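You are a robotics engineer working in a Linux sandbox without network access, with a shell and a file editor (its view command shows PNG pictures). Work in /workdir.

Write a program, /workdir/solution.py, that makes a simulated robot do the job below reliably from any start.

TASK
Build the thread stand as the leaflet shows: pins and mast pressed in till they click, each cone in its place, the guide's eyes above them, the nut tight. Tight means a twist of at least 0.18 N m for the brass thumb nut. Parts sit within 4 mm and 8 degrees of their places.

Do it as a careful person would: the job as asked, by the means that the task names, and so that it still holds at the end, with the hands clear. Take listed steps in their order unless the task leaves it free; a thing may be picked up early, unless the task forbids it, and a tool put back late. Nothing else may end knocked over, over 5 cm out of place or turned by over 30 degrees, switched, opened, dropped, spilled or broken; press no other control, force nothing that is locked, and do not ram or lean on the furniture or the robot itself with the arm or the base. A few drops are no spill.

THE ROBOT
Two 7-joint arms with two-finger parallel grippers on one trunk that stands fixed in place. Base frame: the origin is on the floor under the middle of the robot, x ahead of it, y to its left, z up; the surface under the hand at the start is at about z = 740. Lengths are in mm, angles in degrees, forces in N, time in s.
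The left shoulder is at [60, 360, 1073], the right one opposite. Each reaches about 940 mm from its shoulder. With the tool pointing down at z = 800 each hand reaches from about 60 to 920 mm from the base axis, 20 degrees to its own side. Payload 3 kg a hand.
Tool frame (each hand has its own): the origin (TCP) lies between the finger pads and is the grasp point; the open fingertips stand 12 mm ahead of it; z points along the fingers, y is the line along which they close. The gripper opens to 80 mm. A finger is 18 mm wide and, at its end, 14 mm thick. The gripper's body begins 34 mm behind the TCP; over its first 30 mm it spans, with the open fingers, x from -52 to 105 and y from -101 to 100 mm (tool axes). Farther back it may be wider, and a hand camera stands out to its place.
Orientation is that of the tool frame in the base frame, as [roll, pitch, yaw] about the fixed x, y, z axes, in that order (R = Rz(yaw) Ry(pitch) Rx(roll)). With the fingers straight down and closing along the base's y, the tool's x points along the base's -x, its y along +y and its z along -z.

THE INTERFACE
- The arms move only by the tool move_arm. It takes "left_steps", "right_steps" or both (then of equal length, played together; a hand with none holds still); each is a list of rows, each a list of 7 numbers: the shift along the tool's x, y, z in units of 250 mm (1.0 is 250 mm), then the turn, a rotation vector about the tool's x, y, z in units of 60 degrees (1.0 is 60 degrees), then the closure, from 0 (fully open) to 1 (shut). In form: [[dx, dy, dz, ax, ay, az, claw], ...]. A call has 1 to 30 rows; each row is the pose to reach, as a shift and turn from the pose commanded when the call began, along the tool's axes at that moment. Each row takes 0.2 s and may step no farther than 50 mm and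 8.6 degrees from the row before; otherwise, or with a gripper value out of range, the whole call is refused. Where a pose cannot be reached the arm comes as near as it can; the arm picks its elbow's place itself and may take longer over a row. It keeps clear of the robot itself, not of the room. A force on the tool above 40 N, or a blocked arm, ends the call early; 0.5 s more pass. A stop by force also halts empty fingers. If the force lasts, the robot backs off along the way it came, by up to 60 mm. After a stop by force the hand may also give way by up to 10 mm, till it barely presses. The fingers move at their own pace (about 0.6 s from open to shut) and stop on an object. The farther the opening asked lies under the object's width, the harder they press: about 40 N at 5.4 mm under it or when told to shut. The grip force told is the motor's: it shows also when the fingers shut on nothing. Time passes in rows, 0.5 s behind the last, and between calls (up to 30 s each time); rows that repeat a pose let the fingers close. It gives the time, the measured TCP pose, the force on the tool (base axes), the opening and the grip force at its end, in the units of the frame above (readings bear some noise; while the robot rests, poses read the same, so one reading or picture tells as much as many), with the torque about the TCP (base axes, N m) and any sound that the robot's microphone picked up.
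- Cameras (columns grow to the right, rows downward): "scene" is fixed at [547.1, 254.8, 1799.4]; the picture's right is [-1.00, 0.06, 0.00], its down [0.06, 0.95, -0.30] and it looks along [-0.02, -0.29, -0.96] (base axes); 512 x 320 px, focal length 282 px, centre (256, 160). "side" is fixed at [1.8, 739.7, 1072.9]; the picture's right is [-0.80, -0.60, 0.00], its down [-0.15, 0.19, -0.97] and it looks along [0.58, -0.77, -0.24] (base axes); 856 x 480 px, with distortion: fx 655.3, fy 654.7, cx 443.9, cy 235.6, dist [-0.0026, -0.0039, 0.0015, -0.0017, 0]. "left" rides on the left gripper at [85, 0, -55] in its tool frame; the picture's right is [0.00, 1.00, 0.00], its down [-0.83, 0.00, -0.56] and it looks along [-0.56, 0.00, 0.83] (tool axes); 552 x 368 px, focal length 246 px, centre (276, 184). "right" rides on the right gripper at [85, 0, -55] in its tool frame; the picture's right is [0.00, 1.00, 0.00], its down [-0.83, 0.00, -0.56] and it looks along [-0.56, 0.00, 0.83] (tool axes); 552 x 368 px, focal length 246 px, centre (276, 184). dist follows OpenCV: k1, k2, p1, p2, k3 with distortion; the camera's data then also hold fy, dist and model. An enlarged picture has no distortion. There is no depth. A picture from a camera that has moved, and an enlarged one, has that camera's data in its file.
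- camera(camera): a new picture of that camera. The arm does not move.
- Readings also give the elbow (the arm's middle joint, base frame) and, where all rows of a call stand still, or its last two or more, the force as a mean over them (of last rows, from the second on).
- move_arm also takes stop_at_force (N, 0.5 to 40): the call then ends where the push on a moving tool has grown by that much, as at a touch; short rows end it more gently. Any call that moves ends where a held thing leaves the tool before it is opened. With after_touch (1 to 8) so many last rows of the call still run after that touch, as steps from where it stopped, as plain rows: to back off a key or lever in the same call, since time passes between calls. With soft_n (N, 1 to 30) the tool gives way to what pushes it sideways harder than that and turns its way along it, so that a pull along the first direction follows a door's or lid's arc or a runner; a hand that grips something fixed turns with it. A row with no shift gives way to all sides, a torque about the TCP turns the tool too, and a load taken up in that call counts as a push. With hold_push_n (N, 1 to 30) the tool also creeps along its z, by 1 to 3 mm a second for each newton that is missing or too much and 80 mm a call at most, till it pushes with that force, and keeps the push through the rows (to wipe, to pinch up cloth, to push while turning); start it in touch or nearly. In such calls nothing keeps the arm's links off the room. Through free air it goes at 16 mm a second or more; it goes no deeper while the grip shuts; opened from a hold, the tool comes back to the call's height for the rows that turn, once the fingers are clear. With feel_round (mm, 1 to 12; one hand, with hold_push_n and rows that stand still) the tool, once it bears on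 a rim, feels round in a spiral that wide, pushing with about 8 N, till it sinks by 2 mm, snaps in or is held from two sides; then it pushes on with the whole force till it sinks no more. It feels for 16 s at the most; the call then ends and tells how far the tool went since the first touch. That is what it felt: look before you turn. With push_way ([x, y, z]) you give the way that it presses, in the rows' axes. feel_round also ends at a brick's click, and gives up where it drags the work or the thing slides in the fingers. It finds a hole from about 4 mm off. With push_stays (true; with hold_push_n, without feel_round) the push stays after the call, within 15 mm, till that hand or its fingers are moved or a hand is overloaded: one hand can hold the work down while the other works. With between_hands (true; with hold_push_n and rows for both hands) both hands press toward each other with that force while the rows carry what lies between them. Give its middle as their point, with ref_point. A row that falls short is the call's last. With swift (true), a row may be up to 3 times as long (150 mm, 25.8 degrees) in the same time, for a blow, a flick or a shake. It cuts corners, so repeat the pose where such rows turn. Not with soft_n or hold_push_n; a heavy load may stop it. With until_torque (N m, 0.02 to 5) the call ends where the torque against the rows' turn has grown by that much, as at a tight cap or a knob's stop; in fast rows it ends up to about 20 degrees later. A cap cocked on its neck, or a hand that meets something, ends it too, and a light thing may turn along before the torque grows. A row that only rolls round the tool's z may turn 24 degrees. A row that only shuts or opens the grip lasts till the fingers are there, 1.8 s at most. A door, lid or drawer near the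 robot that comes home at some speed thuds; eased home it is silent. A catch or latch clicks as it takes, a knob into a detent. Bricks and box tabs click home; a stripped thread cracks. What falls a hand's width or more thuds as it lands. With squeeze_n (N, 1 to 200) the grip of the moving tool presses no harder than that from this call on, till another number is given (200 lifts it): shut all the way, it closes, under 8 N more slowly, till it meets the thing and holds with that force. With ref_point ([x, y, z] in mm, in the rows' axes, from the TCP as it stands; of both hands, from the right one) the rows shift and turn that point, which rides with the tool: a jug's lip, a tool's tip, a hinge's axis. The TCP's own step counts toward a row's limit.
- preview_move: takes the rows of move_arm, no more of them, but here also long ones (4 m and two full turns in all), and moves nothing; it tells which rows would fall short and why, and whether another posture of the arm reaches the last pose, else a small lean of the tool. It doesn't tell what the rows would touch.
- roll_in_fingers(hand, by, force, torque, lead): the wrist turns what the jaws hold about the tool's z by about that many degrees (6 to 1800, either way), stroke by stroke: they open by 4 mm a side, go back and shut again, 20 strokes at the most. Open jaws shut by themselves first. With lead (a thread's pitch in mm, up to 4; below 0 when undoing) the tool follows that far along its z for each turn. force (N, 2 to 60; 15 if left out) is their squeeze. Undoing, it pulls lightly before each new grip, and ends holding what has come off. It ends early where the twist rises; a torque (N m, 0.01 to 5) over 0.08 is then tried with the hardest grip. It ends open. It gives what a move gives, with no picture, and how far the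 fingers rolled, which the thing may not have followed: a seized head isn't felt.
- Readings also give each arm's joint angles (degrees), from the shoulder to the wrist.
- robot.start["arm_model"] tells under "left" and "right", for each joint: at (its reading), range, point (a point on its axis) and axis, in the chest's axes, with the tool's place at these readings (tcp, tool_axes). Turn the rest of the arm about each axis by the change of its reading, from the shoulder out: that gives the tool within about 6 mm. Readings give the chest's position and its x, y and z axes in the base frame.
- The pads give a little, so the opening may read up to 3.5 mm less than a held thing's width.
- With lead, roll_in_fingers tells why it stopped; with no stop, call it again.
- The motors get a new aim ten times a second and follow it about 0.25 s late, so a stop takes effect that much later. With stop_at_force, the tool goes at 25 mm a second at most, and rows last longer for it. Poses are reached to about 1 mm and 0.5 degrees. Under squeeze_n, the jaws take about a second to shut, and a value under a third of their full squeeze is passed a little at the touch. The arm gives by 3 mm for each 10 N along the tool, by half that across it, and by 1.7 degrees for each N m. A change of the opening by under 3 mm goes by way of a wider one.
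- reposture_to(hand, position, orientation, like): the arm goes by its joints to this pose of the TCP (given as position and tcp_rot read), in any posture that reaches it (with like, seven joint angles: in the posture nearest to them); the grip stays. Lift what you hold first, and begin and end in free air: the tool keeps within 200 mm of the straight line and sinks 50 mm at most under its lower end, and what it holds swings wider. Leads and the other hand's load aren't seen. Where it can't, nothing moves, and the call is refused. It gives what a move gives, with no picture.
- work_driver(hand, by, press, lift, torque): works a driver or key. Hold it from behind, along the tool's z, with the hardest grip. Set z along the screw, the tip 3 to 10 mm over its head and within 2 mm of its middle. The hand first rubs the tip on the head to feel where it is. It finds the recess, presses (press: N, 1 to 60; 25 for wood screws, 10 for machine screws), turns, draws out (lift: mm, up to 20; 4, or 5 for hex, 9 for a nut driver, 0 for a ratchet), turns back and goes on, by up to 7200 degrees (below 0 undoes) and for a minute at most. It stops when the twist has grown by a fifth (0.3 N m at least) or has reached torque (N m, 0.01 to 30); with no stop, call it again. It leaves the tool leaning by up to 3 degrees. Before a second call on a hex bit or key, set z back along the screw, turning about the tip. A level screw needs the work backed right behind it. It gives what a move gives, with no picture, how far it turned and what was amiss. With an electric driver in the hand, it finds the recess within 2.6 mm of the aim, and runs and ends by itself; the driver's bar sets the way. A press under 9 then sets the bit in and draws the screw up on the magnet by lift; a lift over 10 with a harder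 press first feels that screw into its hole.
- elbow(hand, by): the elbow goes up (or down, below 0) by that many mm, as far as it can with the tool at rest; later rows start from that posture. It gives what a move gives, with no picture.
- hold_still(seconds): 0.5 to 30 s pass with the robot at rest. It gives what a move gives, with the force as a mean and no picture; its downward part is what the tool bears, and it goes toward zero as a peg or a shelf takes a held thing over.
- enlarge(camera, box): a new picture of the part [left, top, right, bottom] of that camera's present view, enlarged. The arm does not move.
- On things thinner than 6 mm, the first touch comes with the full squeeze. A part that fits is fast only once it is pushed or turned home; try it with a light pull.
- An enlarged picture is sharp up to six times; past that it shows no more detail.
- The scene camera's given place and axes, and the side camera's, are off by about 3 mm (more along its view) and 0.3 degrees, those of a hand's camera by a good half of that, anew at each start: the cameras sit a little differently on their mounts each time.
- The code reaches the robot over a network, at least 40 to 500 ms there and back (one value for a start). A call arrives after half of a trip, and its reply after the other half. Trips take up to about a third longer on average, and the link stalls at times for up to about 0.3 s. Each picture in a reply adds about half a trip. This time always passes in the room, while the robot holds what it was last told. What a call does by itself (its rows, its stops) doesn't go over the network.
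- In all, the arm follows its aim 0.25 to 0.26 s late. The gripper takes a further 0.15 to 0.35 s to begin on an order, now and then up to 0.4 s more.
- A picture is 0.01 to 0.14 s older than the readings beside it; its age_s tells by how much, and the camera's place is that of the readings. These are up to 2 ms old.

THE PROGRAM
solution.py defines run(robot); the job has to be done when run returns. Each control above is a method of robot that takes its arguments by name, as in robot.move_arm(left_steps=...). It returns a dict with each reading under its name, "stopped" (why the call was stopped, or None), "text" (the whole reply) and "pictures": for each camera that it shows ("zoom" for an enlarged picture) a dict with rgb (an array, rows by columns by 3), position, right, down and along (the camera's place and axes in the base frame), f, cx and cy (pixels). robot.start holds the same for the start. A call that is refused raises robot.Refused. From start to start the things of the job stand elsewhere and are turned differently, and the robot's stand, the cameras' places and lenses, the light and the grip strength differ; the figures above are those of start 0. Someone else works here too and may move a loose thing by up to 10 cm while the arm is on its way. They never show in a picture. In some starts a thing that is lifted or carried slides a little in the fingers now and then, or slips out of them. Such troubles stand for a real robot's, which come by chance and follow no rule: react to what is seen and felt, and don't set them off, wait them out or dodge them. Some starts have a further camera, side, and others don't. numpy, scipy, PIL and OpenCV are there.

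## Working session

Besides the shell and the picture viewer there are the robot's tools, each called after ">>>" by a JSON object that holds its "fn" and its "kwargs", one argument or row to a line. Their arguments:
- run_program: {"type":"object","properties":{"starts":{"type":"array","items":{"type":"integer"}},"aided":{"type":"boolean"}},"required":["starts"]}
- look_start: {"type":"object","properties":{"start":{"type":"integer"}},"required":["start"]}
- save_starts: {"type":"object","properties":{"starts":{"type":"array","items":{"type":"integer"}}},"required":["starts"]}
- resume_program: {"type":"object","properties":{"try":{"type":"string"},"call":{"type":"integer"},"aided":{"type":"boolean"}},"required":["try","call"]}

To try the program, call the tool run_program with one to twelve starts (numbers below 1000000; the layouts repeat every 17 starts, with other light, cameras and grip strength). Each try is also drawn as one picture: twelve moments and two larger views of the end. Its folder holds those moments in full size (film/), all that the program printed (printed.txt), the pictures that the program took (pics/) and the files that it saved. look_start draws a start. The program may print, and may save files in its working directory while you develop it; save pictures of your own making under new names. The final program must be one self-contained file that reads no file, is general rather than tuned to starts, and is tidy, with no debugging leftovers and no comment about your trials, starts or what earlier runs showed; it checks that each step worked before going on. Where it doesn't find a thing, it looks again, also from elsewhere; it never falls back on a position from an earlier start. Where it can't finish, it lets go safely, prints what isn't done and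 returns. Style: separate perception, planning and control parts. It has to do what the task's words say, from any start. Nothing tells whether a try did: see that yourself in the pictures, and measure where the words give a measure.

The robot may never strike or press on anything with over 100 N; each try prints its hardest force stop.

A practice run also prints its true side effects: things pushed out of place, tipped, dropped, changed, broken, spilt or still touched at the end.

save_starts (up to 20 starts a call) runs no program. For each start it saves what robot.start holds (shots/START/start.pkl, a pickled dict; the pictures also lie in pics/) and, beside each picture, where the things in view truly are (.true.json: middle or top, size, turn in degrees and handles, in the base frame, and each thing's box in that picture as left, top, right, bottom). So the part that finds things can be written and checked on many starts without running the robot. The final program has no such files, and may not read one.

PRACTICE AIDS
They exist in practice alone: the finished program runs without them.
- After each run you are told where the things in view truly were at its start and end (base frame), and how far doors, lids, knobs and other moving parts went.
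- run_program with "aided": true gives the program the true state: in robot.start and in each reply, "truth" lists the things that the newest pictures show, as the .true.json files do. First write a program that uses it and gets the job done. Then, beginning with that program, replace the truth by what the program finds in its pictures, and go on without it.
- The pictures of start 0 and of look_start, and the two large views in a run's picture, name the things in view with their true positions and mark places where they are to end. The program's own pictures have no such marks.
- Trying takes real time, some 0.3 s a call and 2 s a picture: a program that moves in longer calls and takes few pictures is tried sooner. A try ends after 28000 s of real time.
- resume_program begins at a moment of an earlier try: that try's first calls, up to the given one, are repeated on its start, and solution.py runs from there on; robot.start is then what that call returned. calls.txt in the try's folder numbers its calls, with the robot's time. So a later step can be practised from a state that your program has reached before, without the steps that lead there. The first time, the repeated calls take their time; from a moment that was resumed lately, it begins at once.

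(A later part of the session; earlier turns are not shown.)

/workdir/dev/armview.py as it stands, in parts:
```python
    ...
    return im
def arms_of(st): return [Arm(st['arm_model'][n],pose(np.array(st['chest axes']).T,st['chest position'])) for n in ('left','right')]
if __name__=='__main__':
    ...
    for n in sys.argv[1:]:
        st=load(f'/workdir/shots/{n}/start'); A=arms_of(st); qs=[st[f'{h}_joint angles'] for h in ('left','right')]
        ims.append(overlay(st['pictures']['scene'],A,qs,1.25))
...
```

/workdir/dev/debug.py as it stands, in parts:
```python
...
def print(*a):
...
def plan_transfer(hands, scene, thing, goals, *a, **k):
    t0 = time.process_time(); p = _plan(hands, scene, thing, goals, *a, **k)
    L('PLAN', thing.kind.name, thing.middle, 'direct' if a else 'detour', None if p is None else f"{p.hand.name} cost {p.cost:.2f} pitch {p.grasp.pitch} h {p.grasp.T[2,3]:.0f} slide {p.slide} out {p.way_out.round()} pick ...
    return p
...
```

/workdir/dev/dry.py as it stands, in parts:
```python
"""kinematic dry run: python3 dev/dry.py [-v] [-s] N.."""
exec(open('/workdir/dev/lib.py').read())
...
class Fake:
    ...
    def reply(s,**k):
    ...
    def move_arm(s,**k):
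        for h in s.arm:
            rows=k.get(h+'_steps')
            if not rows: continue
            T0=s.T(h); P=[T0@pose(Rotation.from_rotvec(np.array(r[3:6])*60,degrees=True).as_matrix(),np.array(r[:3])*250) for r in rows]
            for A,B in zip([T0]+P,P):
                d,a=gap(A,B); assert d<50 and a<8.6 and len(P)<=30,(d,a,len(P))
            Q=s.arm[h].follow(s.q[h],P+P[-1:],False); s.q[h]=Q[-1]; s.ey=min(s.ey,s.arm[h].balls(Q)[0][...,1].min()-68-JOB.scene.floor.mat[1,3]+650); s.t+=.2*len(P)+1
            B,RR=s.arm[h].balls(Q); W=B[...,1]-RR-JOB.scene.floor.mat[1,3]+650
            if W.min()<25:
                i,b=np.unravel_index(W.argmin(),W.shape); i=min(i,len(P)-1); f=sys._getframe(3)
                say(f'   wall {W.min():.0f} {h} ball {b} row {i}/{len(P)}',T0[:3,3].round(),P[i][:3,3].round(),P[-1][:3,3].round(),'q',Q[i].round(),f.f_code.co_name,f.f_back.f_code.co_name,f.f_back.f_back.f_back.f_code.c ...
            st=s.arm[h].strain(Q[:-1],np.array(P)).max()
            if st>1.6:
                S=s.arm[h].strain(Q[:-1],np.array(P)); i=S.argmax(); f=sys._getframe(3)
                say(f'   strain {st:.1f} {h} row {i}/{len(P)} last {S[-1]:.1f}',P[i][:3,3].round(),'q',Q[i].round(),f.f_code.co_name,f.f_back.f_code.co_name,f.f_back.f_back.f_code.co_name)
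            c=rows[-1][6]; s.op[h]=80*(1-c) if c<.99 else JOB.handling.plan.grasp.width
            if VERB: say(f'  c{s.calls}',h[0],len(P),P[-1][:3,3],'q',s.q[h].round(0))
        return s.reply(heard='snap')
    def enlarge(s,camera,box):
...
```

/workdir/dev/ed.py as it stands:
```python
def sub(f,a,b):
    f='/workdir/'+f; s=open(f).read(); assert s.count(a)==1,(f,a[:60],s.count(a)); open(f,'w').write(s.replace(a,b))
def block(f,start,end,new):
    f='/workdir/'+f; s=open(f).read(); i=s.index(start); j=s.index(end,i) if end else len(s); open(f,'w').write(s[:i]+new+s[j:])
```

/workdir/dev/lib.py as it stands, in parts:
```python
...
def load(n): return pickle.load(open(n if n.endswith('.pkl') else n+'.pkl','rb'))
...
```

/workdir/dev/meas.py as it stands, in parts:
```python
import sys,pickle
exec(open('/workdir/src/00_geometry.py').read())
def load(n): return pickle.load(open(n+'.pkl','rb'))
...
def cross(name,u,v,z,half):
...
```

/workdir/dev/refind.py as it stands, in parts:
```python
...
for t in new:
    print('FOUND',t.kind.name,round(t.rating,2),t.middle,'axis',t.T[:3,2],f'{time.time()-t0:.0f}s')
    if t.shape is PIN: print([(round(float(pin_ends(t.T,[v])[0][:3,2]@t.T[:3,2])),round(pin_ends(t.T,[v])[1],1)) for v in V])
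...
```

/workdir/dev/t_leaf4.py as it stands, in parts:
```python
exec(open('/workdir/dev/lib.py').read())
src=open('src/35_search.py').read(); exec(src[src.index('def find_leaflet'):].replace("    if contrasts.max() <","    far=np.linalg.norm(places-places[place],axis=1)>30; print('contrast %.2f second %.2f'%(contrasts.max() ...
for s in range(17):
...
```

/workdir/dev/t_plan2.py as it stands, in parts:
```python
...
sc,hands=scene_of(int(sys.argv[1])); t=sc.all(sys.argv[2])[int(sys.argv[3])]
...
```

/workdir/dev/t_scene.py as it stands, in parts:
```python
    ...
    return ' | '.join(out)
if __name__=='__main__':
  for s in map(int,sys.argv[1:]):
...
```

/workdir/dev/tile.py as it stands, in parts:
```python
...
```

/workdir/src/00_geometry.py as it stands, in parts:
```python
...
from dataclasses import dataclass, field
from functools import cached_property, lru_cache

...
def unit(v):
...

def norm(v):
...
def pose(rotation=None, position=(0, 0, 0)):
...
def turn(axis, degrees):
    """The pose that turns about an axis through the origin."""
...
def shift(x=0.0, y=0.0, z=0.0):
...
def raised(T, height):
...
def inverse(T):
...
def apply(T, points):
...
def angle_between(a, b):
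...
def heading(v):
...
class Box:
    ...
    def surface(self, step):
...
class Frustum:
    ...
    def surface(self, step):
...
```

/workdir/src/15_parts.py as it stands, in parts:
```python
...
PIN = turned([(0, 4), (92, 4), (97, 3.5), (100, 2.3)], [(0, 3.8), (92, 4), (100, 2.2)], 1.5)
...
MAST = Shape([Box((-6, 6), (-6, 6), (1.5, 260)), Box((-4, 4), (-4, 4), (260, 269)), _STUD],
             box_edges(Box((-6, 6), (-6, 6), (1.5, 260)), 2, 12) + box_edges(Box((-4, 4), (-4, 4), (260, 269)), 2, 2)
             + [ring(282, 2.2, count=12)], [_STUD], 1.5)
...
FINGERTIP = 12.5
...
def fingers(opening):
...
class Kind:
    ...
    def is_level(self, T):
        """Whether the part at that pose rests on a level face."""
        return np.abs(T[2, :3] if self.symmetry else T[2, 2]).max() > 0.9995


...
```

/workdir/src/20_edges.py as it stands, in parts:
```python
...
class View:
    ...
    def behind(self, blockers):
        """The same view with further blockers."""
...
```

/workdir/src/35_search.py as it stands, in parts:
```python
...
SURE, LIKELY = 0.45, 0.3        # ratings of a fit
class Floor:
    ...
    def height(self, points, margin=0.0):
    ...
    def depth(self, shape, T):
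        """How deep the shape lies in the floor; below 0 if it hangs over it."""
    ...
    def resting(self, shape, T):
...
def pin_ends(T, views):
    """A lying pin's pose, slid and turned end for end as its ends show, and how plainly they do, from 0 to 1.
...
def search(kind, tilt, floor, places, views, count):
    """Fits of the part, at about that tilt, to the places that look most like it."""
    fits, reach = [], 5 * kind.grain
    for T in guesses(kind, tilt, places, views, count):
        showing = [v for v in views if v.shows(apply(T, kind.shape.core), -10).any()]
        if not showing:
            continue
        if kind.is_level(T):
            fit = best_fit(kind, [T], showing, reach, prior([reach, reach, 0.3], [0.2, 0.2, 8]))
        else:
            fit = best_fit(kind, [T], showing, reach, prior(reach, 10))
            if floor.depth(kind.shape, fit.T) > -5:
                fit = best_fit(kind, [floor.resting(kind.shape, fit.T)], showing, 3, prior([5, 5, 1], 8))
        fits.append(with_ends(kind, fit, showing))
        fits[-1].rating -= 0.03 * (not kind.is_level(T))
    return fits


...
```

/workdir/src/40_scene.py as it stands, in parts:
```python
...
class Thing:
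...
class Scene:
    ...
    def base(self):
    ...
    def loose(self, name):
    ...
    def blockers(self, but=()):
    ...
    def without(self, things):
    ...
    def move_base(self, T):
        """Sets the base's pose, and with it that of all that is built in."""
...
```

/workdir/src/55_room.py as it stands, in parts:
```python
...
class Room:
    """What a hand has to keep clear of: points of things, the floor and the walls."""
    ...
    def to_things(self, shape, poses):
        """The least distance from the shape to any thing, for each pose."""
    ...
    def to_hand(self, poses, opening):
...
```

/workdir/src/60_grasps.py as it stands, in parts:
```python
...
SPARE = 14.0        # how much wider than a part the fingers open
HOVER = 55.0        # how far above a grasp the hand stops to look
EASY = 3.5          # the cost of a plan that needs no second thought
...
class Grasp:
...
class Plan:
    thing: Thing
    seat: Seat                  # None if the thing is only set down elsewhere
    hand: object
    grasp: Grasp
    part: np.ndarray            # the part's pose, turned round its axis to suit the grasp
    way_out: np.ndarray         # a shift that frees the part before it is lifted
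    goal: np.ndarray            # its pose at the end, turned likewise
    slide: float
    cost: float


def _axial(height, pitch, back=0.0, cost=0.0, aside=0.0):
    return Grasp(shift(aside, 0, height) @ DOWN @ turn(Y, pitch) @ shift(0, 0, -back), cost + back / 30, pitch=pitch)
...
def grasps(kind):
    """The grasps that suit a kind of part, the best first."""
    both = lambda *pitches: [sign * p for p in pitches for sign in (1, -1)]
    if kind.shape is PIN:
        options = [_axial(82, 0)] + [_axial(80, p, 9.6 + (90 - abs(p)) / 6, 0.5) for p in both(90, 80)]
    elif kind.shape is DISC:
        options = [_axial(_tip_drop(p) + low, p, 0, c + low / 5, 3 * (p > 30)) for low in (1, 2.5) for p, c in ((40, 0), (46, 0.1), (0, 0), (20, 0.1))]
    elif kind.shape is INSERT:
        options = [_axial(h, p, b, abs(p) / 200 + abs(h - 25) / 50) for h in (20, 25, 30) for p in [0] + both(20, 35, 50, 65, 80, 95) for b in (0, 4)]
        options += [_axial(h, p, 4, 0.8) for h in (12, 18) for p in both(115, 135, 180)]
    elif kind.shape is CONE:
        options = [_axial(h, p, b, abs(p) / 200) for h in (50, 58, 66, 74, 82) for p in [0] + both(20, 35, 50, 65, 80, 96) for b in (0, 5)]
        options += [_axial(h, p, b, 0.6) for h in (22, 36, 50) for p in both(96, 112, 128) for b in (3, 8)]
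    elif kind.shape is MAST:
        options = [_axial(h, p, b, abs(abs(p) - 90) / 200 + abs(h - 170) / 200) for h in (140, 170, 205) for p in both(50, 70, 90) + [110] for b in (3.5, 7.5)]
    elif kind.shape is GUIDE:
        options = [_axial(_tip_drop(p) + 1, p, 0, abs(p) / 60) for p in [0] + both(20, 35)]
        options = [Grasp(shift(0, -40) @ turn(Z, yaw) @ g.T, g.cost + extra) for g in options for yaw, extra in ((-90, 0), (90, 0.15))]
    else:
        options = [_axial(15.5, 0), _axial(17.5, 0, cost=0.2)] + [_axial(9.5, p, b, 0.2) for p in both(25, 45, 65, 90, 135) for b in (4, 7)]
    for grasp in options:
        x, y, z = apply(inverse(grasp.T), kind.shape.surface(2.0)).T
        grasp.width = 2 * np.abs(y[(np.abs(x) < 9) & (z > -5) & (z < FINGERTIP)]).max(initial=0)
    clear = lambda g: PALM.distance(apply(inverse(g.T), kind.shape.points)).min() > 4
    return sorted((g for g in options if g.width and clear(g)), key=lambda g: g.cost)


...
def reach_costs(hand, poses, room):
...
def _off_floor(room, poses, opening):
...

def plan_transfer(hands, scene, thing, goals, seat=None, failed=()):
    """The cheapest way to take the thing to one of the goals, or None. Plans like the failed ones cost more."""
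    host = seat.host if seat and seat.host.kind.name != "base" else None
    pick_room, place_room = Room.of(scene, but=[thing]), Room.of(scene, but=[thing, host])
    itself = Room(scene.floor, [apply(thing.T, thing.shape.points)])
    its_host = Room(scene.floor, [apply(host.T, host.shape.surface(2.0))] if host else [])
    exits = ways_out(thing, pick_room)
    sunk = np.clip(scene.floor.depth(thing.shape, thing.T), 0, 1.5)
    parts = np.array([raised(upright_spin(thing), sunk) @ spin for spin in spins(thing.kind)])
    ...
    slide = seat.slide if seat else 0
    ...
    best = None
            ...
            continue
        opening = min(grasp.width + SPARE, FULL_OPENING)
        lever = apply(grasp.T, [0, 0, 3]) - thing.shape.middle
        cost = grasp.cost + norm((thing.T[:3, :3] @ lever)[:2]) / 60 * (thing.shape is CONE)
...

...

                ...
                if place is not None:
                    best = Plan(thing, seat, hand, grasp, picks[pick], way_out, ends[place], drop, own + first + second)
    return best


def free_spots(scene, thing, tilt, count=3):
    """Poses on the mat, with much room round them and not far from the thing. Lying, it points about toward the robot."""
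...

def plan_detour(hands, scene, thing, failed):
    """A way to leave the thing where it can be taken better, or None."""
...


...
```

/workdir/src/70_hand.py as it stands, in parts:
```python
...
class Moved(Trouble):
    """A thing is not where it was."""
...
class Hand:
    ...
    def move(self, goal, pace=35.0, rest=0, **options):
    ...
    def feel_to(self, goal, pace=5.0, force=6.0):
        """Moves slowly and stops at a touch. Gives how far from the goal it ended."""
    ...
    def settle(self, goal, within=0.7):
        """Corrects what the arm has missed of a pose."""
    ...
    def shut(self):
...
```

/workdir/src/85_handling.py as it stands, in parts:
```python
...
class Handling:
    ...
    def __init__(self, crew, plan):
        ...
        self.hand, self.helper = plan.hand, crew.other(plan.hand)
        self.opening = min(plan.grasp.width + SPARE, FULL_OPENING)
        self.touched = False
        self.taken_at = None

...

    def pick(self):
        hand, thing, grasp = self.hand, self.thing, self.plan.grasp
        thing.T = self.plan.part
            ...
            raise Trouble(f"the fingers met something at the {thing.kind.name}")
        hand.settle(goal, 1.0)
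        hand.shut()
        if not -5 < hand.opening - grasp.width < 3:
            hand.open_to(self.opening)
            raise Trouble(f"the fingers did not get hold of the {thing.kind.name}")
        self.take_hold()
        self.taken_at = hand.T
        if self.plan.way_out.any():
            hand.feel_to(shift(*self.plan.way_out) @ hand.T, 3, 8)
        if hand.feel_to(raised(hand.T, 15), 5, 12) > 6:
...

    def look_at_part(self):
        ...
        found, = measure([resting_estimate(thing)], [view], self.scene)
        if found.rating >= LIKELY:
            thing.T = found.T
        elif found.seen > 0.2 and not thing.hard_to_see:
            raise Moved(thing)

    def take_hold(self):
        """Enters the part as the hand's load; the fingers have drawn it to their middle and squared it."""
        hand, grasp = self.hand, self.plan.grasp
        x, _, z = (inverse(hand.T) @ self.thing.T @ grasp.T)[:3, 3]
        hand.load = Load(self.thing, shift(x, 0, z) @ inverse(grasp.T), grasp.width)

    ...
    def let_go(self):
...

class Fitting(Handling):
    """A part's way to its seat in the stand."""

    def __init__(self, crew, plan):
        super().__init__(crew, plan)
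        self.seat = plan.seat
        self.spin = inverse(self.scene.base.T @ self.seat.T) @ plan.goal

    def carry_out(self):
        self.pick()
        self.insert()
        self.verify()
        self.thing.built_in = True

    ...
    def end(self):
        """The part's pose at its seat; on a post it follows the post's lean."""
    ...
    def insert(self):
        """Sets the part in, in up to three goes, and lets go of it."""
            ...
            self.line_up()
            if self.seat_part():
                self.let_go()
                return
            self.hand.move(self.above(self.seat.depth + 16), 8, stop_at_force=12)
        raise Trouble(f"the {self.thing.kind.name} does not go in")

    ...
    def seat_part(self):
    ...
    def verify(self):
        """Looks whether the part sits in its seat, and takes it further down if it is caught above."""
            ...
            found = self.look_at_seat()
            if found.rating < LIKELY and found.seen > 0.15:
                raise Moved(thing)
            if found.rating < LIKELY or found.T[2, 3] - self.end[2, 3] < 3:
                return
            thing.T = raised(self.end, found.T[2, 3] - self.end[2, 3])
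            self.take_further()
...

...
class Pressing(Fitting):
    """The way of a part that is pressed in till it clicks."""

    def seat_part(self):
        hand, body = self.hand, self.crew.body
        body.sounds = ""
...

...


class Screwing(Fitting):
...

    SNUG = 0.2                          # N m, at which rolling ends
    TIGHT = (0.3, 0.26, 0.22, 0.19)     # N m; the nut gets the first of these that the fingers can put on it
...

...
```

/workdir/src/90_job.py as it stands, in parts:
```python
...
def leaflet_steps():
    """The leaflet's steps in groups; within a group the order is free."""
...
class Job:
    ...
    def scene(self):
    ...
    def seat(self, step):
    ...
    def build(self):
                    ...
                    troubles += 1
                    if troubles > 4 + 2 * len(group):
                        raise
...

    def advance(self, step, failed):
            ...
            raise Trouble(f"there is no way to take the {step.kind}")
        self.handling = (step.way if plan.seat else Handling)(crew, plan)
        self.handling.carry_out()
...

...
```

```bash
cd /workdir && python3 - <<'E'
import sys; sys.path.insert(0,'dev')
from ed import *
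sub('src/15_parts.py','''        """Whether the part at that pose rests on a level face."""
        return np.abs(T[2, :3] if self.symmetry else T[2, 2]).max() > 0.9995''','''        """Whether the part at that pose stands or lies level."""
        return np.abs(T[2, :3] if self.symmetry else T[2, 2]).max() > 0.9995 or self.shape is PIN and abs(T[2, 2]) < 0.03''')
sub('src/35_search.py','''        fits[-1].rating -= 0.03 * (not kind.is_level(T))
''','''        fits[-1].rating -= 0.0 if kind.is_level(T) else 0.03 if tilt in kind.tilts else 0.08
''')
f='src/60_grasps.py'
sub(f,'''    seat: Seat                  # None if the thing is only set down elsewhere
    hand: object
    grasp: Grasp
    part: np.ndarray            # the part's pose, turned round its axis to suit the grasp
    way_out: np.ndarray         # a shift that frees the part before it is lifted
    goal: np.ndarray            # its pose at the end, turned likewise
    slide: float
    cost: float
''','''    hand: object
    grasp: Grasp
    opening: float
    part: np.ndarray            # the part's pose, turned round its axis to suit the grasp
    way_out: np.ndarray         # a shift that frees the part before it is lifted
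    goal: np.ndarray = None     # its pose at the end, turned likewise; None if it is only pushed along its way out
    seat: Seat = None           # None if it is only set down elsewhere
    slide: float = 0.0
    cost: float = 0.0
''')
sub(f,'''        options = [_axial(82, 0)] + [_axial(80, p, 9.6 + (90 - abs(p)) / 6, 0.5) for p in both(90, 80)]
''','''        options = [_axial(82, 0)] + [_axial(h, p, b, 0.2 + abs(h - 80) / 50) for h in (82, 70, 55, 35, 12)
                                     for p, b in zip(both(90, 80, 70), (9.6, 9.6, 11, 11, 12, 12))]
''')
sub(f,'''        options = [Grasp(shift(0, -40) @ turn(Z, yaw) @ g.T, g.cost + extra) for g in options for yaw, extra in ((-90, 0), (90, 0.15))]
''','''        spots = [(0, -40, -90, 0), (0, -40, 90, 0.15), (0, -20, 90, 0.5)] + [(x, -64, yaw, 1.2) for x in (-40, 40) for yaw in (0, 180)]
        options = [Grasp(shift(x, y) @ turn(Z, yaw) @ g.T, g.cost + extra) for g in options for x, y, yaw, extra in spots]
''')
sub(f,'def plan_transfer(hands, scene, thing, goals, seat=None, failed=()):','def plan_transfer(hands, scene, thing, goals, seat, failed, spare):')
sub(f,'        opening = min(grasp.width + SPARE, FULL_OPENING)\n','        opening = min(grasp.width + spare, FULL_OPENING)\n')
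sub(f,'Plan(thing, seat, hand, grasp, picks[pick], way_out, ends[place], drop, own + first + second)','Plan(thing, hand, grasp, opening, picks[pick], way_out, ends[place], seat, drop, own + first + second)')
block(f,'def plan_detour(',None,'''def plan_detour(hands, scene, thing, failed, spare):
    """A way to leave the thing where it can be taken better, or None."""
    for tilt in thing.kind.rests if thing.detours < 3 else ():
        spots = free_spots(scene, thing, tilt)
        plan = spots and plan_transfer(hands, scene, thing, spots, None, failed, spare)
        if plan:
            return plan
    return None


def plan_move(hands, scene, thing, seat, failed):
    """The move that takes the thing to the seat, or a detour that makes this easier, or None."""
    goals = [scene.base.T @ seat.T]
    for spare in (SPARE, SPARE / 2):
        direct = plan_transfer(hands, scene, thing, goals, seat, failed, spare)
        if direct and (direct.cost < EASY or thing.detours > 1 or thing.shape in (PIN, MAST)):
            return direct
        detour = plan_detour(hands, scene, thing, failed, spare)
        if detour and not direct and abs(detour.goal[2, 2] - thing.T[2, 2]) < 0.15:
            detour = plan_transfer(hands, scene.without([thing]), Thing(thing.kind, detour.goal), goals, seat, (), SPARE) and detour
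        if direct or detour:
            return detour if detour and (not direct or detour.cost + 1.5 < direct.cost) else direct
    return None


def plan_clearing(hands, scene, thing, seat, failed):
    """A move that takes away a loose part which keeps the thing from the seat, or None."""
    places = [*apply(thing.T, thing.shape.core), apply(scene.base.T, seat.T[:3, 3])]
    distance = lambda other: min(norm(other.middle - place) for place in places)
    near = sorted((other for other in scene.things if other.kind.rests and not other.built_in and other is not thing and distance(other) < 250),
                  key=distance)
    if near and plan_move(hands, scene.without(near), thing, seat, failed):
        for count, other in enumerate(near, 1):
            plan = plan_move(hands, scene.without(near[:count]), thing, seat, failed) and plan_detour(hands, scene, other, failed, SPARE)
            if plan:
                return plan
    return None


def push_ways(scene, thing, room):
    """Level shifts of the thing that are free and leave it with more room, the best first."""
    shape, floor, points = thing.shape, scene.floor, apply(thing.T, thing.shape.points)
    space = lambda way: np.minimum(room.tree.query(points + way)[0], 35).mean()
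    ways = [apply(turn(Z, heading(thing.T[:3, 2]) + angle), [length, 0, 0]) for angle in range(0, 360, 15) for length in (25, 45, 70, 100)]
    wanted = min(room.to_things(shape, [thing.T])[0], 2) - 2
    for way in sorted((way for way in ways if space(way) > space(0 * way) + 2), key=lambda way: norm(way) / 15 - space(way)):
        poses = [shift(*way * share) @ thing.T for share in np.linspace(0.1, 1, 10)]
        stays_up = floor.height(thing.middle + way, -15) >= min(floor.height(thing.middle), floor.mat[2, 3])
        if stays_up and room.to_things(shape, poses).min() >= wanted and max(floor.depth(shape, T) for T in poses) < 5:
            yield way


def plan_push(hands, scene, thing, failed):
    """A push with the shut fingers that gives the thing more room, or None."""
    room, itself = Room.of(scene, but=[thing]), Room(scene.floor, [apply(thing.T, thing.shape.surface(2.0))])
    middle = [*thing.middle[:2], scene.floor.height(thing.middle, -2) + FINGERTIP + 1.5]
    for way in push_ways(scene, thing, room):
        if any(plan.goal is None and angle_between(plan.way_out, way) < 20 for plan in failed):
            continue
        for aside, yaw in itertools.product((0, 5, -5, 9, -9), (0, 90, 180, 270)):
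            track = [shift(*middle) @ turn(Z, heading(way)) @ shift(along, aside) @ turn(Z, yaw) @ DOWN
                     for along in np.arange(-thing.shape.radius - 35, 0, 2)]
            touching = itself.to_things(fingers(0), track) < 1
            start = track[max(touching.argmax() - 3, 0)]
            path = [raised(start, h) for h in (HOVER, 36, 22, 10)] + [shift(*way * share) @ start for share in np.linspace(0, 1.1, 12)]
            if touching.any() and _off_floor(room, path, 0).all() and min(room.to_hand(path, 0).min(), itself.to_hand(path[:4], 0).min()) > 2:
                costs = [reach_costs(hand, [start, path[-1]], room).max() for hand in hands]
                if min(costs) < 2:
                    return Plan(thing, hands[int(np.argmin(costs))], Grasp(inverse(thing.T) @ start, 0), 0.0, thing.T, way + 6 * unit(way))
    return None


def plan_step(hands, scene, things, seat, failed):
    """The next move toward getting one of the things to the seat, or None."""
    plans = itertools.chain((plan_move(hands, scene, thing, seat, failed) for thing in things),
                            (plan_clearing(hands, scene, thing, seat, failed) for thing in things),
                            (plan_push(hands, scene, thing, failed) for thing in things))
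    return next(filter(None, plans), None)
''')
f='src/85_handling.py'
sub(f,'        self.opening = min(plan.grasp.width + SPARE, FULL_OPENING)\n','        self.opening = plan.opening\n')
sub(f,'''    def pick(self):
        hand, thing, grasp''','''    def reach(self):
        """Takes the fingers to the part, looking at it on the way."""
        hand, thing, grasp''')
sub(f,'''        hand.settle(goal, 1.0)
        hand.shut()
''','''        hand.settle(goal, 1.0)

    def pick(self):
        hand, thing, grasp = self.hand, self.thing, self.plan.grasp
        self.reach()
        hand.shut()
''')
sub(f,'''        if found.rating >= LIKELY:
            thing.T = found.T
        elif found.seen > 0.2 and not thing.hard_to_see:
            raise Moved(thing)
''','''        if found.rating >= LIKELY:
            thing.T = found.T
        elif found.seen > 0.2 and not thing.hard_to_see:
            raise Moved(thing)
        if thing.shape is PIN and thing.T[2, 2] < 0.9:
            T, plainness = pin_ends(thing.T, [view.behind(self.scene.blockers(but=[thing]))])
            if plainness > 0.5 and T[:3, 2] @ thing.T[:3, 2] < 0:
                thing.T = T
                raise Moved(thing)
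''')
sub(f,'''class Fitting(Handling):
    """A part's way to its seat in the stand."""

    def __init__(self, crew, plan):
        super().__init__(crew, plan)
        self.seat = plan.seat
        self.spin = inverse(self.scene.base.T @ self.seat.T) @ plan.goal

    def carry_out(self):
        self.pick()
        self.insert()
        self.verify()
''','''class Pushing(Handling):
    """A push that makes room for the fingers round a part."""

    def carry_out(self):
        hand, way = self.hand, self.plan.way_out
        self.reach()
        hand.feel_to(shift(*way) @ hand.T, 6, 8)
        hand.move(shift(*-4 * unit(way)) @ hand.T)
        self.thing.T = shift(*way) @ self.thing.T
        raise Moved(self.thing)


class Fitting(Handling):
    """A part's way to its seat in the stand."""

    secured = True      # whether the part is fast once it is in its seat

    def __init__(self, crew, plan):
        super().__init__(crew, plan)
        self.seat = plan.seat
        self.spin = inverse(self.scene.base.T @ self.seat.T) @ plan.goal

    def carry_out(self):
        self.pick()
        try:
            self.insert()
        except Slipped as slip:
            if norm((self.thing.T - self.end)[:2, 3]) > 20:
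                raise
            print(f"{slip} over its seat")
            self.let_go()
        self.verify()
''')
sub(f,'''            if self.seat_part():
                self.let_go()
                return
''','''            if self.seat_part():
                self.secured = True
                self.let_go()
                return
''')
sub(f,'''            if found.rating < LIKELY and found.seen > 0.15:
                raise Moved(thing)
            if found.rating < LIKELY or found.T[2, 3] - self.end[2, 3] < 3:
                return
''','''            if found.rating < LIKELY and (found.seen > 0.15 or not self.secured):
                raise Moved(thing)
            if self.secured and (found.rating < LIKELY or found.T[2, 3] - self.end[2, 3] < 3):
                return
''')
sub(f,'''        self.take_hold()
        self.seat_part()
        self.let_go()
''','''        self.take_hold()
        self.secured |= self.seat_part()
        self.let_go()
''')
sub(f,'''    """The way of a part that is pressed in till it clicks."""
''','''    """The way of a part that is pressed in till it clicks."""

    secured = False
''')
sub(f,'''    SNUG = 0.2 ''','''    secured = False
    SNUG = 0.2 ''')
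sub('src/90_job.py','''(step.way if plan.seat else Handling)(crew, plan)''','''(step.way if plan.seat else Pushing if plan.goal is None else Handling)(crew, plan)''')
sub('src/90_job.py','troubles > 4 + 2 * len(group)','troubles > 7 + 2 * len(group)')
sub('dev/dry.py',"        return s.reply(heard='snap')","        return s.reply(heard='snap',stopped='torque' if 'until_torque' in k else None)")
sub('dev/debug.py',"'direct' if a else 'detour'","'direct' if a[0] else 'detour', a[2]")
E
cat dev/t_plan2.py | head -40; cat dev/mkscene.py; ls -la data/scene*
```

```text
__name__='x'; exec(open('/workdir/dev/t_plan.py').read())
sc,hands=scene_of(int(sys.argv[1])); t=sc.all(sys.argv[2])[int(sys.argv[3])]
print(t.T)
room=Room.of(sc,but=[t]); itself=Room(sc.floor,[apply(t.T,t.shape.points)])
rows=[]
for g in grasps(t.kind):
    op=g.width+SPARE; parts=np.array([upright_spin(t)@s for s in spins(t.kind)]); ok=_off_floor(room,parts@g.T,op)
    for i in np.flatnonzero(ok):
        G=parts[i]@g.T; path=[raised(G,h) for h in (0,10,22,36,55)]
        q,st=hands[1].arm.solve([G])
        rows.append((room.to_hand(path,op).min(),g.pitch,g.T[2,3],g.cost,i*15,itself.to_hand(path,op).min(),st[0],room.to_arm(hands[1].arm,q)[0]))
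for r in sorted(rows,reverse=True)[:14]: print(np.array(r))
c=sc.clutter; H=np.zeros((130,190))
for p in c:
    i,j=int((1050-p[0])/8),int((750-p[1])/8)
    if 0<=i<130 and 0<=j<190: H[i,j]=max(H[i,j],p[2]-740)
for i in range(20,52): print(1050-8*i,''.join(' ' if h==0 else str(min(9,int(h/10))) for h in H[i,125:175]))
"""mkscene.py RUNDIR.. : store the first state of a run as its layout's scene"""
import sys,glob,pickle
for d in sys.argv[1:]:
    s=pickle.load(open(sorted(glob.glob(d+'/state*.pkl'))[0],'rb')); n=int(d.rstrip('/').split('start')[1])%17
    pickle.dump((s['mat'],[t[:2] for t in s['things']],s['clutter']),open(f'/workdir/data/scene{n}.pkl','wb')); print(n,end=' ')
-rw-r--r-- 1 agent agent 138410 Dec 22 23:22 data/scene0.pkl
-rw-r--r-- 1 agent agent 103034 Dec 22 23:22 data/scene1.pkl
-rw-r--r-- 1 agent agent 104858 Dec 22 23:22 data/scene10.pkl
-rw-r--r-- 1 agent agent 143244 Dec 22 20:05 data/scene11.pkl
-rw-r--r-- 1 agent agent 141540 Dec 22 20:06 data/scene12.pkl
-rw-r--r-- 1 agent agent 147228 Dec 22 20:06 data/scene13.pkl
-rw-r--r-- 1 agent agent 135132 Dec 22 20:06 data/scene14.pkl
-rw-r--r-- 1 agent agent 162060 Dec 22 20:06 data/scene15.pkl
-rw-r--r-- 1 agent agent 148092 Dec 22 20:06 data/scene16.pkl
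-rw-r--r-- 1 agent agent 104906 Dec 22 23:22 data/scene2.pkl
-rw-r--r-- 1 agent agent 139970 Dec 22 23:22 data/scene3.pkl
-rw-r--r-- 1 agent agent 143388 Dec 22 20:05 data/scene4.pkl
-rw-r--r-- 1 agent agent 102578 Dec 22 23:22 data/scene5.pkl
-rw-r--r-- 1 agent agent 140378 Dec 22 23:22 data/scene6.pkl
-rw-r--r-- 1 agent agent 152964 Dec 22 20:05 data/scene7.pkl
-rw-r--r-- 1 agent agent 155748 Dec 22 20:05 data/scene8.pkl
-rw-r--r-- 1 agent agent 102900 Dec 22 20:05 data/scene9.pkl
```

```bash
cd /workdir && export OMP_NUM_THREADS=1 OPENBLAS_NUM_THREADS=1; python3 dev/mkscene.py runs/027_start38; cat > dev/t_fall.py <<'E'
"""t_fall.py KIND COUNT layouts.. : plan from random fallen poses"""
import sys; sys.path.insert(0,'/workdir/dev')
from lib import *
from types import SimpleNamespace as NS
name,N=sys.argv[1],int(sys.argv[2])
def setup(n,name,k):
    st=load(f'/workdir/shots/{n}/start'); ch=pose(np.array(st['chest axes']).T,st['chest position'])
    mat,things,cl=load(f'/workdir/data/scene{n}'); sc=Scene(mat); sc.things=[Thing(KINDS[a],T,1,a=='base') for a,T in things]; sc.clutter=cl; sc.move_base(sc.base.T)
    hands=[NS(name=h,side=s,arm=Arm(st['arm_model'][h],ch)) for h,s in (('left',1),('right',-1))]
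    for h in hands: h.arm.elbow_limit=mat[1,3]-ZONE[1]+200
    job=NS(groups=leaflet_steps(),scene=sc); steps=sum(job.groups,[]); mine=[s for s in steps if name in s.kind]; goal=mine[k%len(mine)]
    for s in steps[:steps.index(goal)]:
        s.thing=sc.loose(s.kind)[0]; s.thing.T=sc.base.T@shift(*s.seat); s.thing.built_in=True
    return sc,hands,sc.loose(goal.kind)[0],Job.seat(job,goal)
if __name__=='__main__':
  for n in map(int,sys.argv[3:]):
    for k in range(N):
        rng=np.random.default_rng(100*n+k); sc,hands,t,seat=setup(n,name,k); room=Room.of(sc,but=[t]); src=t.middle
        for _ in range(500):
            tilt=rng.choice({'pin':[90],'mast':[90],'guide':[0],'disc':[0],'nut':[0,180,48,48],'insert':[95,95,0,180],'cone':[96]}[name])
            c=src+(sc.base.middle-src)*rng.uniform(.3,1)+rng.normal(0,40,3)
            T=sc.floor.resting(t.shape,shift(*c)@turn(Z,rng.uniform(0,360))@turn(Y,tilt)@shift(*-t.shape.middle))
            P=apply(T,t.shape.points)
            if room.to_things(t.shape,[T])[0]>.5 and P[:,2].min()-sc.floor.height(apply(T,t.shape.middle))<1: break
        d=unit(np.r_[rng.normal(size=2),0])
        if name=='pin': d=np.cross(Z,T[:3,2])
        for _ in range(int(rng.uniform(0,60))):
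            if room.to_things(t.shape,[shift(*d)@T])[0]<.3 or abs(sc.floor.depth(t.shape,shift(*d)@T))>1: break
            T=shift(*d)@T
        t.T=T; out=[]; t0=time.time(); first=f"{n}.{k} {apply(inverse(sc.base.T),t.middle).round()} t{tilt} clear {room.to_things(t.shape,[T])[0]:.0f}:"
        for _ in range(7):
            p=plan_step(hands,sc,[t],seat,[])
            if p is None: out.append('NONE'); break
            tag=f"{p.hand.name[0]}{p.cost:.1f} p{p.grasp.pitch} h{p.grasp.T[2,3]:.0f}"+(' tight' if p.opening-p.grasp.width<10 and p.goal is not None else '')
            if p.seat: out.append('seat '+tag); break
            if p.goal is None: out.append(f'push {norm(p.way_out):.0f}'); t.T=sc.floor.resting(t.shape,shift(*p.way_out)@t.T)
            else: out.append(f'{p.thing.kind.name if p.thing is not t else "detour"} '+tag); p.thing.T=p.goal; p.thing.detours+=1
        print(first,' > '.join(out),f'{time.time()-t0:.0f}s',flush=True)
E
(timeout 550 python3 dev/t_fall.py pin 3 0 1 2 3 4 5 > /tmp/o1 2>&1 &  timeout 550 python3 dev/t_fall.py pin 3 6 10 7 8 9 11 > /tmp/o2 2>&1; wait); cat /tmp/o1 /tmp/o2
```

```text
4 0.0 [-89. 141.   4.] t90 clear 1: yellow cone l1.5 p80 h58 > seat l1.2 p90 h82 26s
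0.1 [-162.   23.    4.] t90 clear 1: push 76 > seat l1.8 p90 h70 7s
0.2 [-21.  83.   4.] t90 clear 0: push 51 > push 31 > seat l3.7 p90 h55 tight 24s
1.0 [ 115. -122.    4.] t90 clear 23: push 51 > NONE 18s
1.1 [37. 97.  3.] t90 clear 21: seat l1.9 p90 h82 tight 1s
1.2 [156. -98.   4.] t90 clear 10: detour l1.1 p-90 h70 > seat r1.0 p90 h82 3s
2.0 [125.  77.   2.] t90 clear 0: seat r1.2 p90 h82 1s
2.1 [135.  11.   3.] t90 clear 1: push 51 > NONE 37s
2.2 [180. -59.   3.] t90 clear 5: detour l2.5 p-90 h35 > seat r1.2 p90 h82 4s
3.0 [ 154. -125.    4.] t90 clear 1: push 51 > seat l2.2 p90 h82 8s
3.1 [ 166. -108.    4.] t90 clear 0: disc l0.6 p20 h16 > detour l2.0 p90 h35 > seat l2.0 p90 h82 15s
3.2 [ 184. -106.    4.] t90 clear 0: detour l1.9 p-90 h82 > seat l1.8 p90 h82 2s
4.0 [-185.  -58.    3.] t90 clear 8: detour l2.8 p90 h35 > seat l1.7 p90 h82 3s
4.1 [-134.   45.    3.] t90 clear 1: push 51 > detour l1.9 p90 h35 > seat l1.7 p90 h82 14s
4.2 [-204.   59.    3.] t90 clear 1: detour l2.6 p-90 h12 > seat l1.7 p90 h82 3s
5.0 [-181.   47.    4.] t90 clear 6: seat l2.6 p90 h55 0s
5.1 [-142.   35.    4.] t90 clear 1: detour l2.4 p90 h12 > seat l1.3 p90 h82 2s
5.2 [-130.   43.    4.] t90 clear 0: detour l2.5 p90 h12 > seat l1.3 p90 h82 2s
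6.0 [168. -56.   3.] t90 clear 23: detour l2.2 p-90 h55 > seat l1.6 p90 h82 3s
6.1 [ 87. -73.   3.] t90 clear 1: push 51 > push 76 > seat l1.3 p90 h82 17s
6.2 [125. -97.   3.] t90 clear 10: seat l2.2 p90 h55 0s
10.0 [-137.    7.    3.] t90 clear 1: push 106 > seat l1.1 p90 h82 18s
10.1 [-143.   81.    4.] t90 clear 1: seat l1.3 p90 h82 1s
10.2 [-183.  -39.    3.] t90 clear 14: seat l1.3 p90 h82 0s
7.0 [-179.   47.    4.] t90 clear 2: seat l2.7 p90 h55 1s
7.1 [-72.  95.   4.] t90 clear 1: NONE 20s
7.2 [-145.    1.    4.] t90 clear 1: push 31 > NONE 19s
8.0 [-107.  -69.    4.] t90 clear 1: push 106 > seat l1.8 p90 h82 13s
8.1 [-135.   73.    4.] t90 clear 1: detour l3.2 p90 h12 > seat l1.4 p90 h70 3s
8.2 [-145.   41.    4.] t90 clear 1: push 76 > detour r3.4 p90 h12 > seat r1.1 p90 h82 7s
9.0 [-185.   21.    3.] t90 clear 10: seat r2.1 p90 h82 0s
9.1 [-156.   17.    3.] t90 clear 24: push 31 > detour l2.4 p90 h12 > seat l1.4 p90 h82 10s
9.2 [-140.   56.    3.] t90 clear 0: detour l2.1 p90 h12 > seat l1.0 p90 h82 2s
11.0 [-184.  100.    3.] t90 clear 1: detour l1.3 p-90 h70 > seat l1.3 p90 h70 2s
11.1 [-140.   72.    3.] t90 clear 18: detour l2.3 p90 h12 > seat l1.4 p90 h70 2s
11.2 [-178.   97.    3.] t90 clear 6: seat l1.8 p90 h82 0s
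```

```bash
cd /workdir && export OMP_NUM_THREADS=1 OPENBLAS_NUM_THREADS=1; python3 - <<'E'
import sys; sys.path.insert(0,'dev')
from ed import *
sub('dev/t_fall.py',"if p is None: out.append('NONE'); break","""if p is None:
                out.append('NONE'); im=np.full((400,400,3),255,np.uint8); P=room.points[1:]; P=Room.of(sc,but=[t]).points[1:]; P=P[np.argsort(P[:,2])]
                G=sc.floor.places(4.); G=G[G[:,2]>745]
                for Q,col in ((G,(200,240,200)),(P,None),(apply(t.T,t.shape.points),(255,0,0))):
                    for q in Q: cv2.circle(im,(int(200-(q[1]-t.middle[1])),int(200-(q[0]-t.middle[0]))),2,col or (int(max(0,200-2*(q[2]-745))),)*2+(200,),-1)
                cv2.putText(im,f'{n}.{k}',(5,20),0,.7,(0,0,0)); cv2.imwrite(f'/tmp/none_{name}_{n}_{k}.png',im[...,::-1]); break""")
sub('dev/t_fall.py',"  for n in map(int,sys.argv[3:]):\n    for k in range(N):","  for a in sys.argv[3:]:\n    n=int(a.split('.')[0])\n    for k in ([int(a.split('.')[1])] if '.' in a else range(N)):")
E
(python3 dev/t_fall.py pin 3 1.0 2.1 & python3 dev/t_fall.py pin 3 7.1 7.2; wait); python3 dev/tile.py pics/t.png 4 1 0 /tmp/none_pin_*.png
```

```text
1.0 [ 115. -122.    4.] t90 clear 23: push 51 > NONE 16s
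7.1 [-72.  95.   4.] t90 clear 1: NONE 18s
7.2 [-145.    1.    4.] t90 clear 1: push 31 > NONE 16s
2.1 [135.  11.   3.] t90 clear 1: push 51 > NONE 30s
```

View /workdir/pics/t.png

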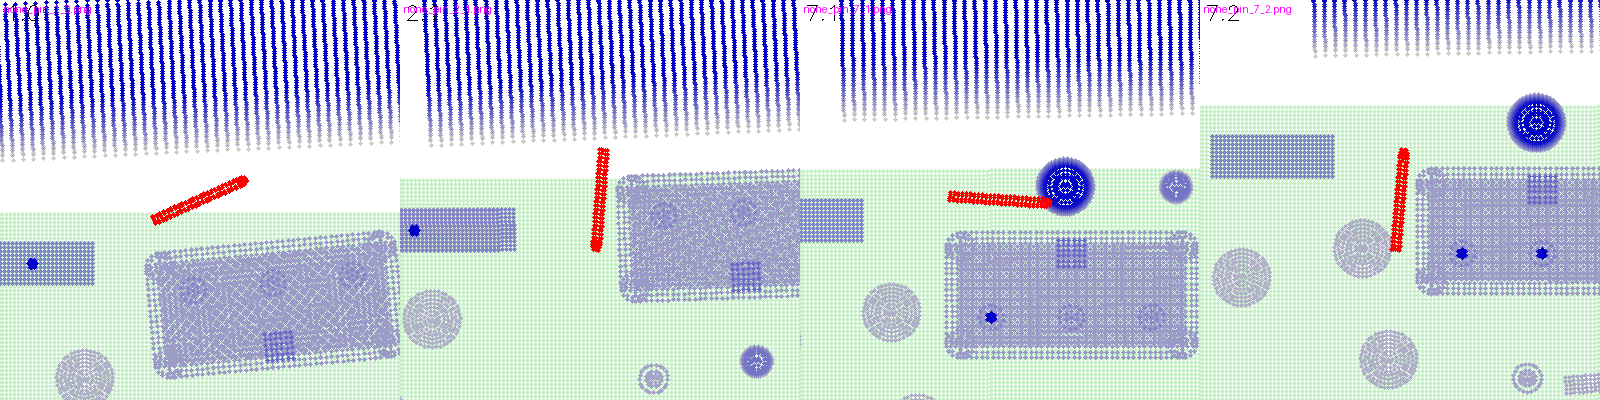

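```bash
cd /workdir && export OMP_NUM_THREADS=1 OPENBLAS_NUM_THREADS=1; python3 - <<'E'
import sys; sys.path.insert(0,'dev')
from ed import *
f='src/60_grasps.py'
block(f,'def plan_clearing(',None,'''def push_ways(scene, thing, room):
    """Level shifts of the thing that are free, those first that are short and leave room for the fingers and the palm."""
    shape, floor, points = thing.shape, scene.floor, apply(thing.T, thing.shape.core)
    space = lambda way: sum(np.minimum(room.tree.query(points + way + up * Z)[0], most).mean() / most for up, most in ((0, 40), (60, 110)))
    ways = [apply(turn(Z, heading(thing.T[:3, 2]) + angle), [length, 0, 0]) for angle in range(0, 360, 15) for length in (25, 50, 80, 120)]
    wanted = min(room.to_things(shape, [thing.T])[0], 2) - 2
    for way in sorted(ways, key=lambda way: norm(way) / 500 - space(way)):
        poses = [shift(*way * share) @ thing.T for share in np.linspace(0.1, 1, 10)]
        stays_up = floor.height(thing.middle + way, -15) >= min(floor.height(thing.middle), floor.mat[2, 3])
        if stays_up and room.to_things(shape, poses).min() >= wanted and max(floor.depth(shape, T) for T in poses) < 5:
            yield way


def plan_shove(hands, thing, way, room):
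    """How the shut fingers can push the thing that way, or None."""
    itself = Room(room.floor, [apply(thing.T, thing.shape.surface(2.0))])
    middle = shift(*thing.middle[:2], room.floor.height(thing.middle, -2) + FINGERTIP + 1.5) @ turn(Z, heading(way))
    for aside, yaw in itertools.product((0, 5, -5, 9, -9), (0, 90, 180, 270)):
        track = [middle @ shift(along, aside) @ turn(Z, yaw) @ DOWN for along in np.arange(-thing.shape.radius - 35, 0, 2)]
        touching = itself.to_things(fingers(0), track) < 1
        start = track[max(touching.argmax() - 3, 0)]
        path = [raised(start, h) for h in (HOVER, 36, 22, 10)] + [shift(*way * share) @ start for share in np.linspace(0, 1.1, 12)]
        if touching.any() and _off_floor(room, path, 0).all() and min(room.to_hand(path, 0).min(), itself.to_hand(path[:4], 0).min()) > 2:
            costs = [reach_costs(hand, [start, path[-1]], room).max() for hand in hands]
            if min(costs) < 2:
                return Plan(thing, hands[int(np.argmin(costs))], Grasp(inverse(thing.T) @ start, 0), 0.0, thing.T, way + 6 * unit(way))
    return None


def plan_push(hands, scene, thing, seat, failed):
    """A push after which the thing can be taken, or None."""
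    room, rest = Room.of(scene, but=[thing]), scene.without([thing])
    tried = lambda way: any(plan.goal is None and angle_between(plan.way_out, way) < 20 for plan in failed)
    shoves = filter(None, (plan_shove(hands, thing, way, room) for way in push_ways(scene, thing, room) if not tried(way)))
    pushed = lambda plan: Thing(thing.kind, scene.floor.resting(thing.shape, shift(*plan.way_out) @ thing.T))
    return next((plan for plan in itertools.islice(shoves, 8) if plan_move(hands, rest, pushed(plan), seat, ())), None)


def plan_clearing(hands, scene, thing, seat, failed, planner):
    """A move that takes away a loose part which keeps the planner from finding a way, or None."""
    places = [*apply(thing.T, thing.shape.core), apply(scene.base.T, seat.T[:3, 3])]
    distance = lambda other: min(norm(other.middle - place) for place in places)
    loose = [other for other in scene.things if other.kind.rests and not other.built_in and other is not thing]
    near = sorted((other for other in loose if distance(other) < 250), key=distance)
    if near and planner(hands, scene.without(near), thing, seat, failed):
        for count, other in enumerate(near, 1):
            plan = planner(hands, scene.without(near[:count]), thing, seat, failed) and plan_detour(hands, scene, other, failed, SPARE)
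            if plan:
                return plan
    return None


def plan_step(hands, scene, things, seat, failed):
    """The next move toward getting one of the things to the seat, or None."""
    planners = (plan_move, partial(plan_clearing, planner=plan_move), plan_push, partial(plan_clearing, planner=plan_push))
    return next(filter(None, (planner(hands, scene, thing, seat, failed) for planner in planners for thing in things)), None)
''')
sub('src/00_geometry.py','cached_property, lru_cache','cached_property, lru_cache, partial')
E
rm /tmp/none_*; (python3 dev/t_fall.py pin 3 1.0 2.1 0.2 6.1 > /tmp/o1; python3 dev/t_fall.py mast 2 0 1 2 3 4 5 6 10 >> /tmp/o1;  python3 dev/t_fall.py guide 1 0 1 2 3 4 5 6 10 >> /tmp/o1)  2>&1 & (python3 dev/t_fall.py pin 3 7.1 7.2 9.1 > /tmp/o2;  python3 dev/t_fall.py nut 3 0 1 2 3 4 5 6 10 >> /tmp/o2) 2>&1 & sleep 420; cat /tmp/o1 /tmp/o2
```

```text
1.0 [ 115. -122.    4.] t90 clear 23: NONE 78s
2.1 [135.  11.   3.] t90 clear 1: NONE 46s
0.2 [-21.  83.   4.] t90 clear 0: yellow cone l1.8 p-65 h76 > push 126 > detour r1.3 p-90 h70 > seat r1.1 p90 h82 67s
6.1 [ 87. -73.   3.] t90 clear 1: NONE 30s
0.0 [-139. -100.    6.] t90 clear 23: push 56 > seat r1.5 p90 h170 8s
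0.1 [-169. -205.    6.] t90 clear 20: seat r0.8 p90 h170 1s
1.0 [137. 159.   6.] t90 clear 40: seat r0.9 p90 h205 0s
1.1 [ 63. 151.   6.] t90 clear 1: seat r1.0 p-90 h170 0s
2.0 [124. 226.   4.] t90 clear 19: seat r0.8 p90 h170 0s
2.1 [ 87. 108.   5.] t90 clear 14: push 31 > seat l1.2 p90 h205 3s
3.0 [  3. 101.   5.] t90 clear 2: push 126 > seat r2.1 p90 h140 3s
3.1 [-44. 101.   5.] t90 clear 0: push 56 > seat r1.0 p90 h205 7s
4.0 [-193. -204.    5.] t90 clear 40: detour r2.1 p-90 h140 > seat r1.5 p90 h170 1s
4.1 [-10. -94.   6.] t90 clear 1: NONE 68s
5.0 [-39. -70.   7.] t90 clear 1: NONE 74s
5.1 [ -48. -151.    7.] t90 clear 1: detour r1.1 p-90 h140 > seat r1.0 p-90 h170 2s
6.0 [126. 115.   4.] t90 clear 4: seat r0.9 p90 h170 0s
6.1 [125.  89.   5.] t90 clear 21: push 31 > seat r1.0 p90 h170 10s
10.0 [-140. -129.    6.] t90 clear 22: seat l1.0 p90 h170 0s
10.1 [-151. -148.    6.] t90 clear 36: seat r1.7 p90 h205 1s
0.0 [ -32. -157.    5.] t0 clear 40: seat l0.3 p0.0 h14 1s
1.0 [-15. 170.   4.] t0 clear 40: seat r0.4 p0.0 h14 1s
2.0 [  6. 214.   4.] t0 clear 23: seat r0.4 p0.0 h14 1s
3.0 [-14. 114.   4.] t0 clear 9: seat r0.5 p0.0 h14 1s
4.0 [ -47. -185.    4.] t0 clear 16: seat r0.3 p0.0 h14 1s
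5.0 [ 145. -180.    6.] t0 clear 40: seat l0.7 p0.0 h14 1s
6.0 [-17. 137.   4.] t0 clear 32: seat l0.3 p0.0 h14 1s
10.0 [ -14. -151.    5.] t0 clear 23: seat l0.5 p0.0 h14 1s
7.1 [-72.  95.   4.] t90 clear 1: blue cone r0.3 p0 h82 > push 31 > seat r2.3 p90 h82 tight 69s
7.2 [-145.    1.    4.] t90 clear 1: disc l0.5 p0 h14 > push 86 > seat l2.2 p90 h55 35s
9.1 [-156.   17.    3.] t90 clear 24: push 56 > seat l1.5 p90 h82 6s
0.0 [ 14. -78.  12.] t48 clear 1: NONE 20s
0.1 [  67. -130.   12.] t48 clear 40: detour l0.9 p90 h10 > NONE 25s
0.2 [ 118. -146.   12.] t48 clear 40: seat r0.8 p0 h16 0s
1.0 [-139.  -39.   12.] t48 clear 1: NONE 18s
1.1 [-140.    7.    7.] t180 clear 1: NONE 15s
1.2 [-140.   -5.    7.] t180 clear 1: NONE 14s
2.0 [ 18. 159.  11.] t48 clear 40: seat r0.6 p0 h16 0s
2.1 [ 33. 173.   6.] t180 clear 40: NONE 19s
2.2 [29. 89.  6.] t0 clear 12: detour l1.5 p-25 h16 > seat l0.3 p0 h16 3s
3.0 [-106.  119.   11.] t48 clear 40: detour r1.0 p-45 h12 > NONE 26s
3.1 [-273.  142.    5.] t0 clear 40: seat r1.0 p0 h16 1s
3.2 [-75.  77.  11.] t48 clear 1: NONE 25s
4.0 [  36. -162.    6.] t0 clear 40: seat r0.4 p0 h16 1s
4.1 [-25.  17.  30.] t48 clear 1: NONE 61s
4.2 [ -45. -120.   11.] t48 clear 40: detour r0.8 p-45 h12 > NONE 34s
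5.0 [289. -12.  11.] t48 clear 40: seat r0.8 p0 h16 1s
5.1 [305. -78.  12.] t48 clear 40: seat r1.3 p0 h16 1s
5.2 [257. -52.   7.] t0 clear 40: seat r0.6 p0 h16 1s
6.0 [-30. 243.   6.] t180 clear 40: NONE 22s
6.1 [-28. 170.   6.] t180 clear 40: NONE 18s
6.2 [-5. 90.  6.] t0 clear 13: detour r1.5 p-25 h16 > seat r0.3 p0 h16 3s
10.0 [  80. -175.   11.] t48 clear 40: seat l1.8 p0 h16 0s
```

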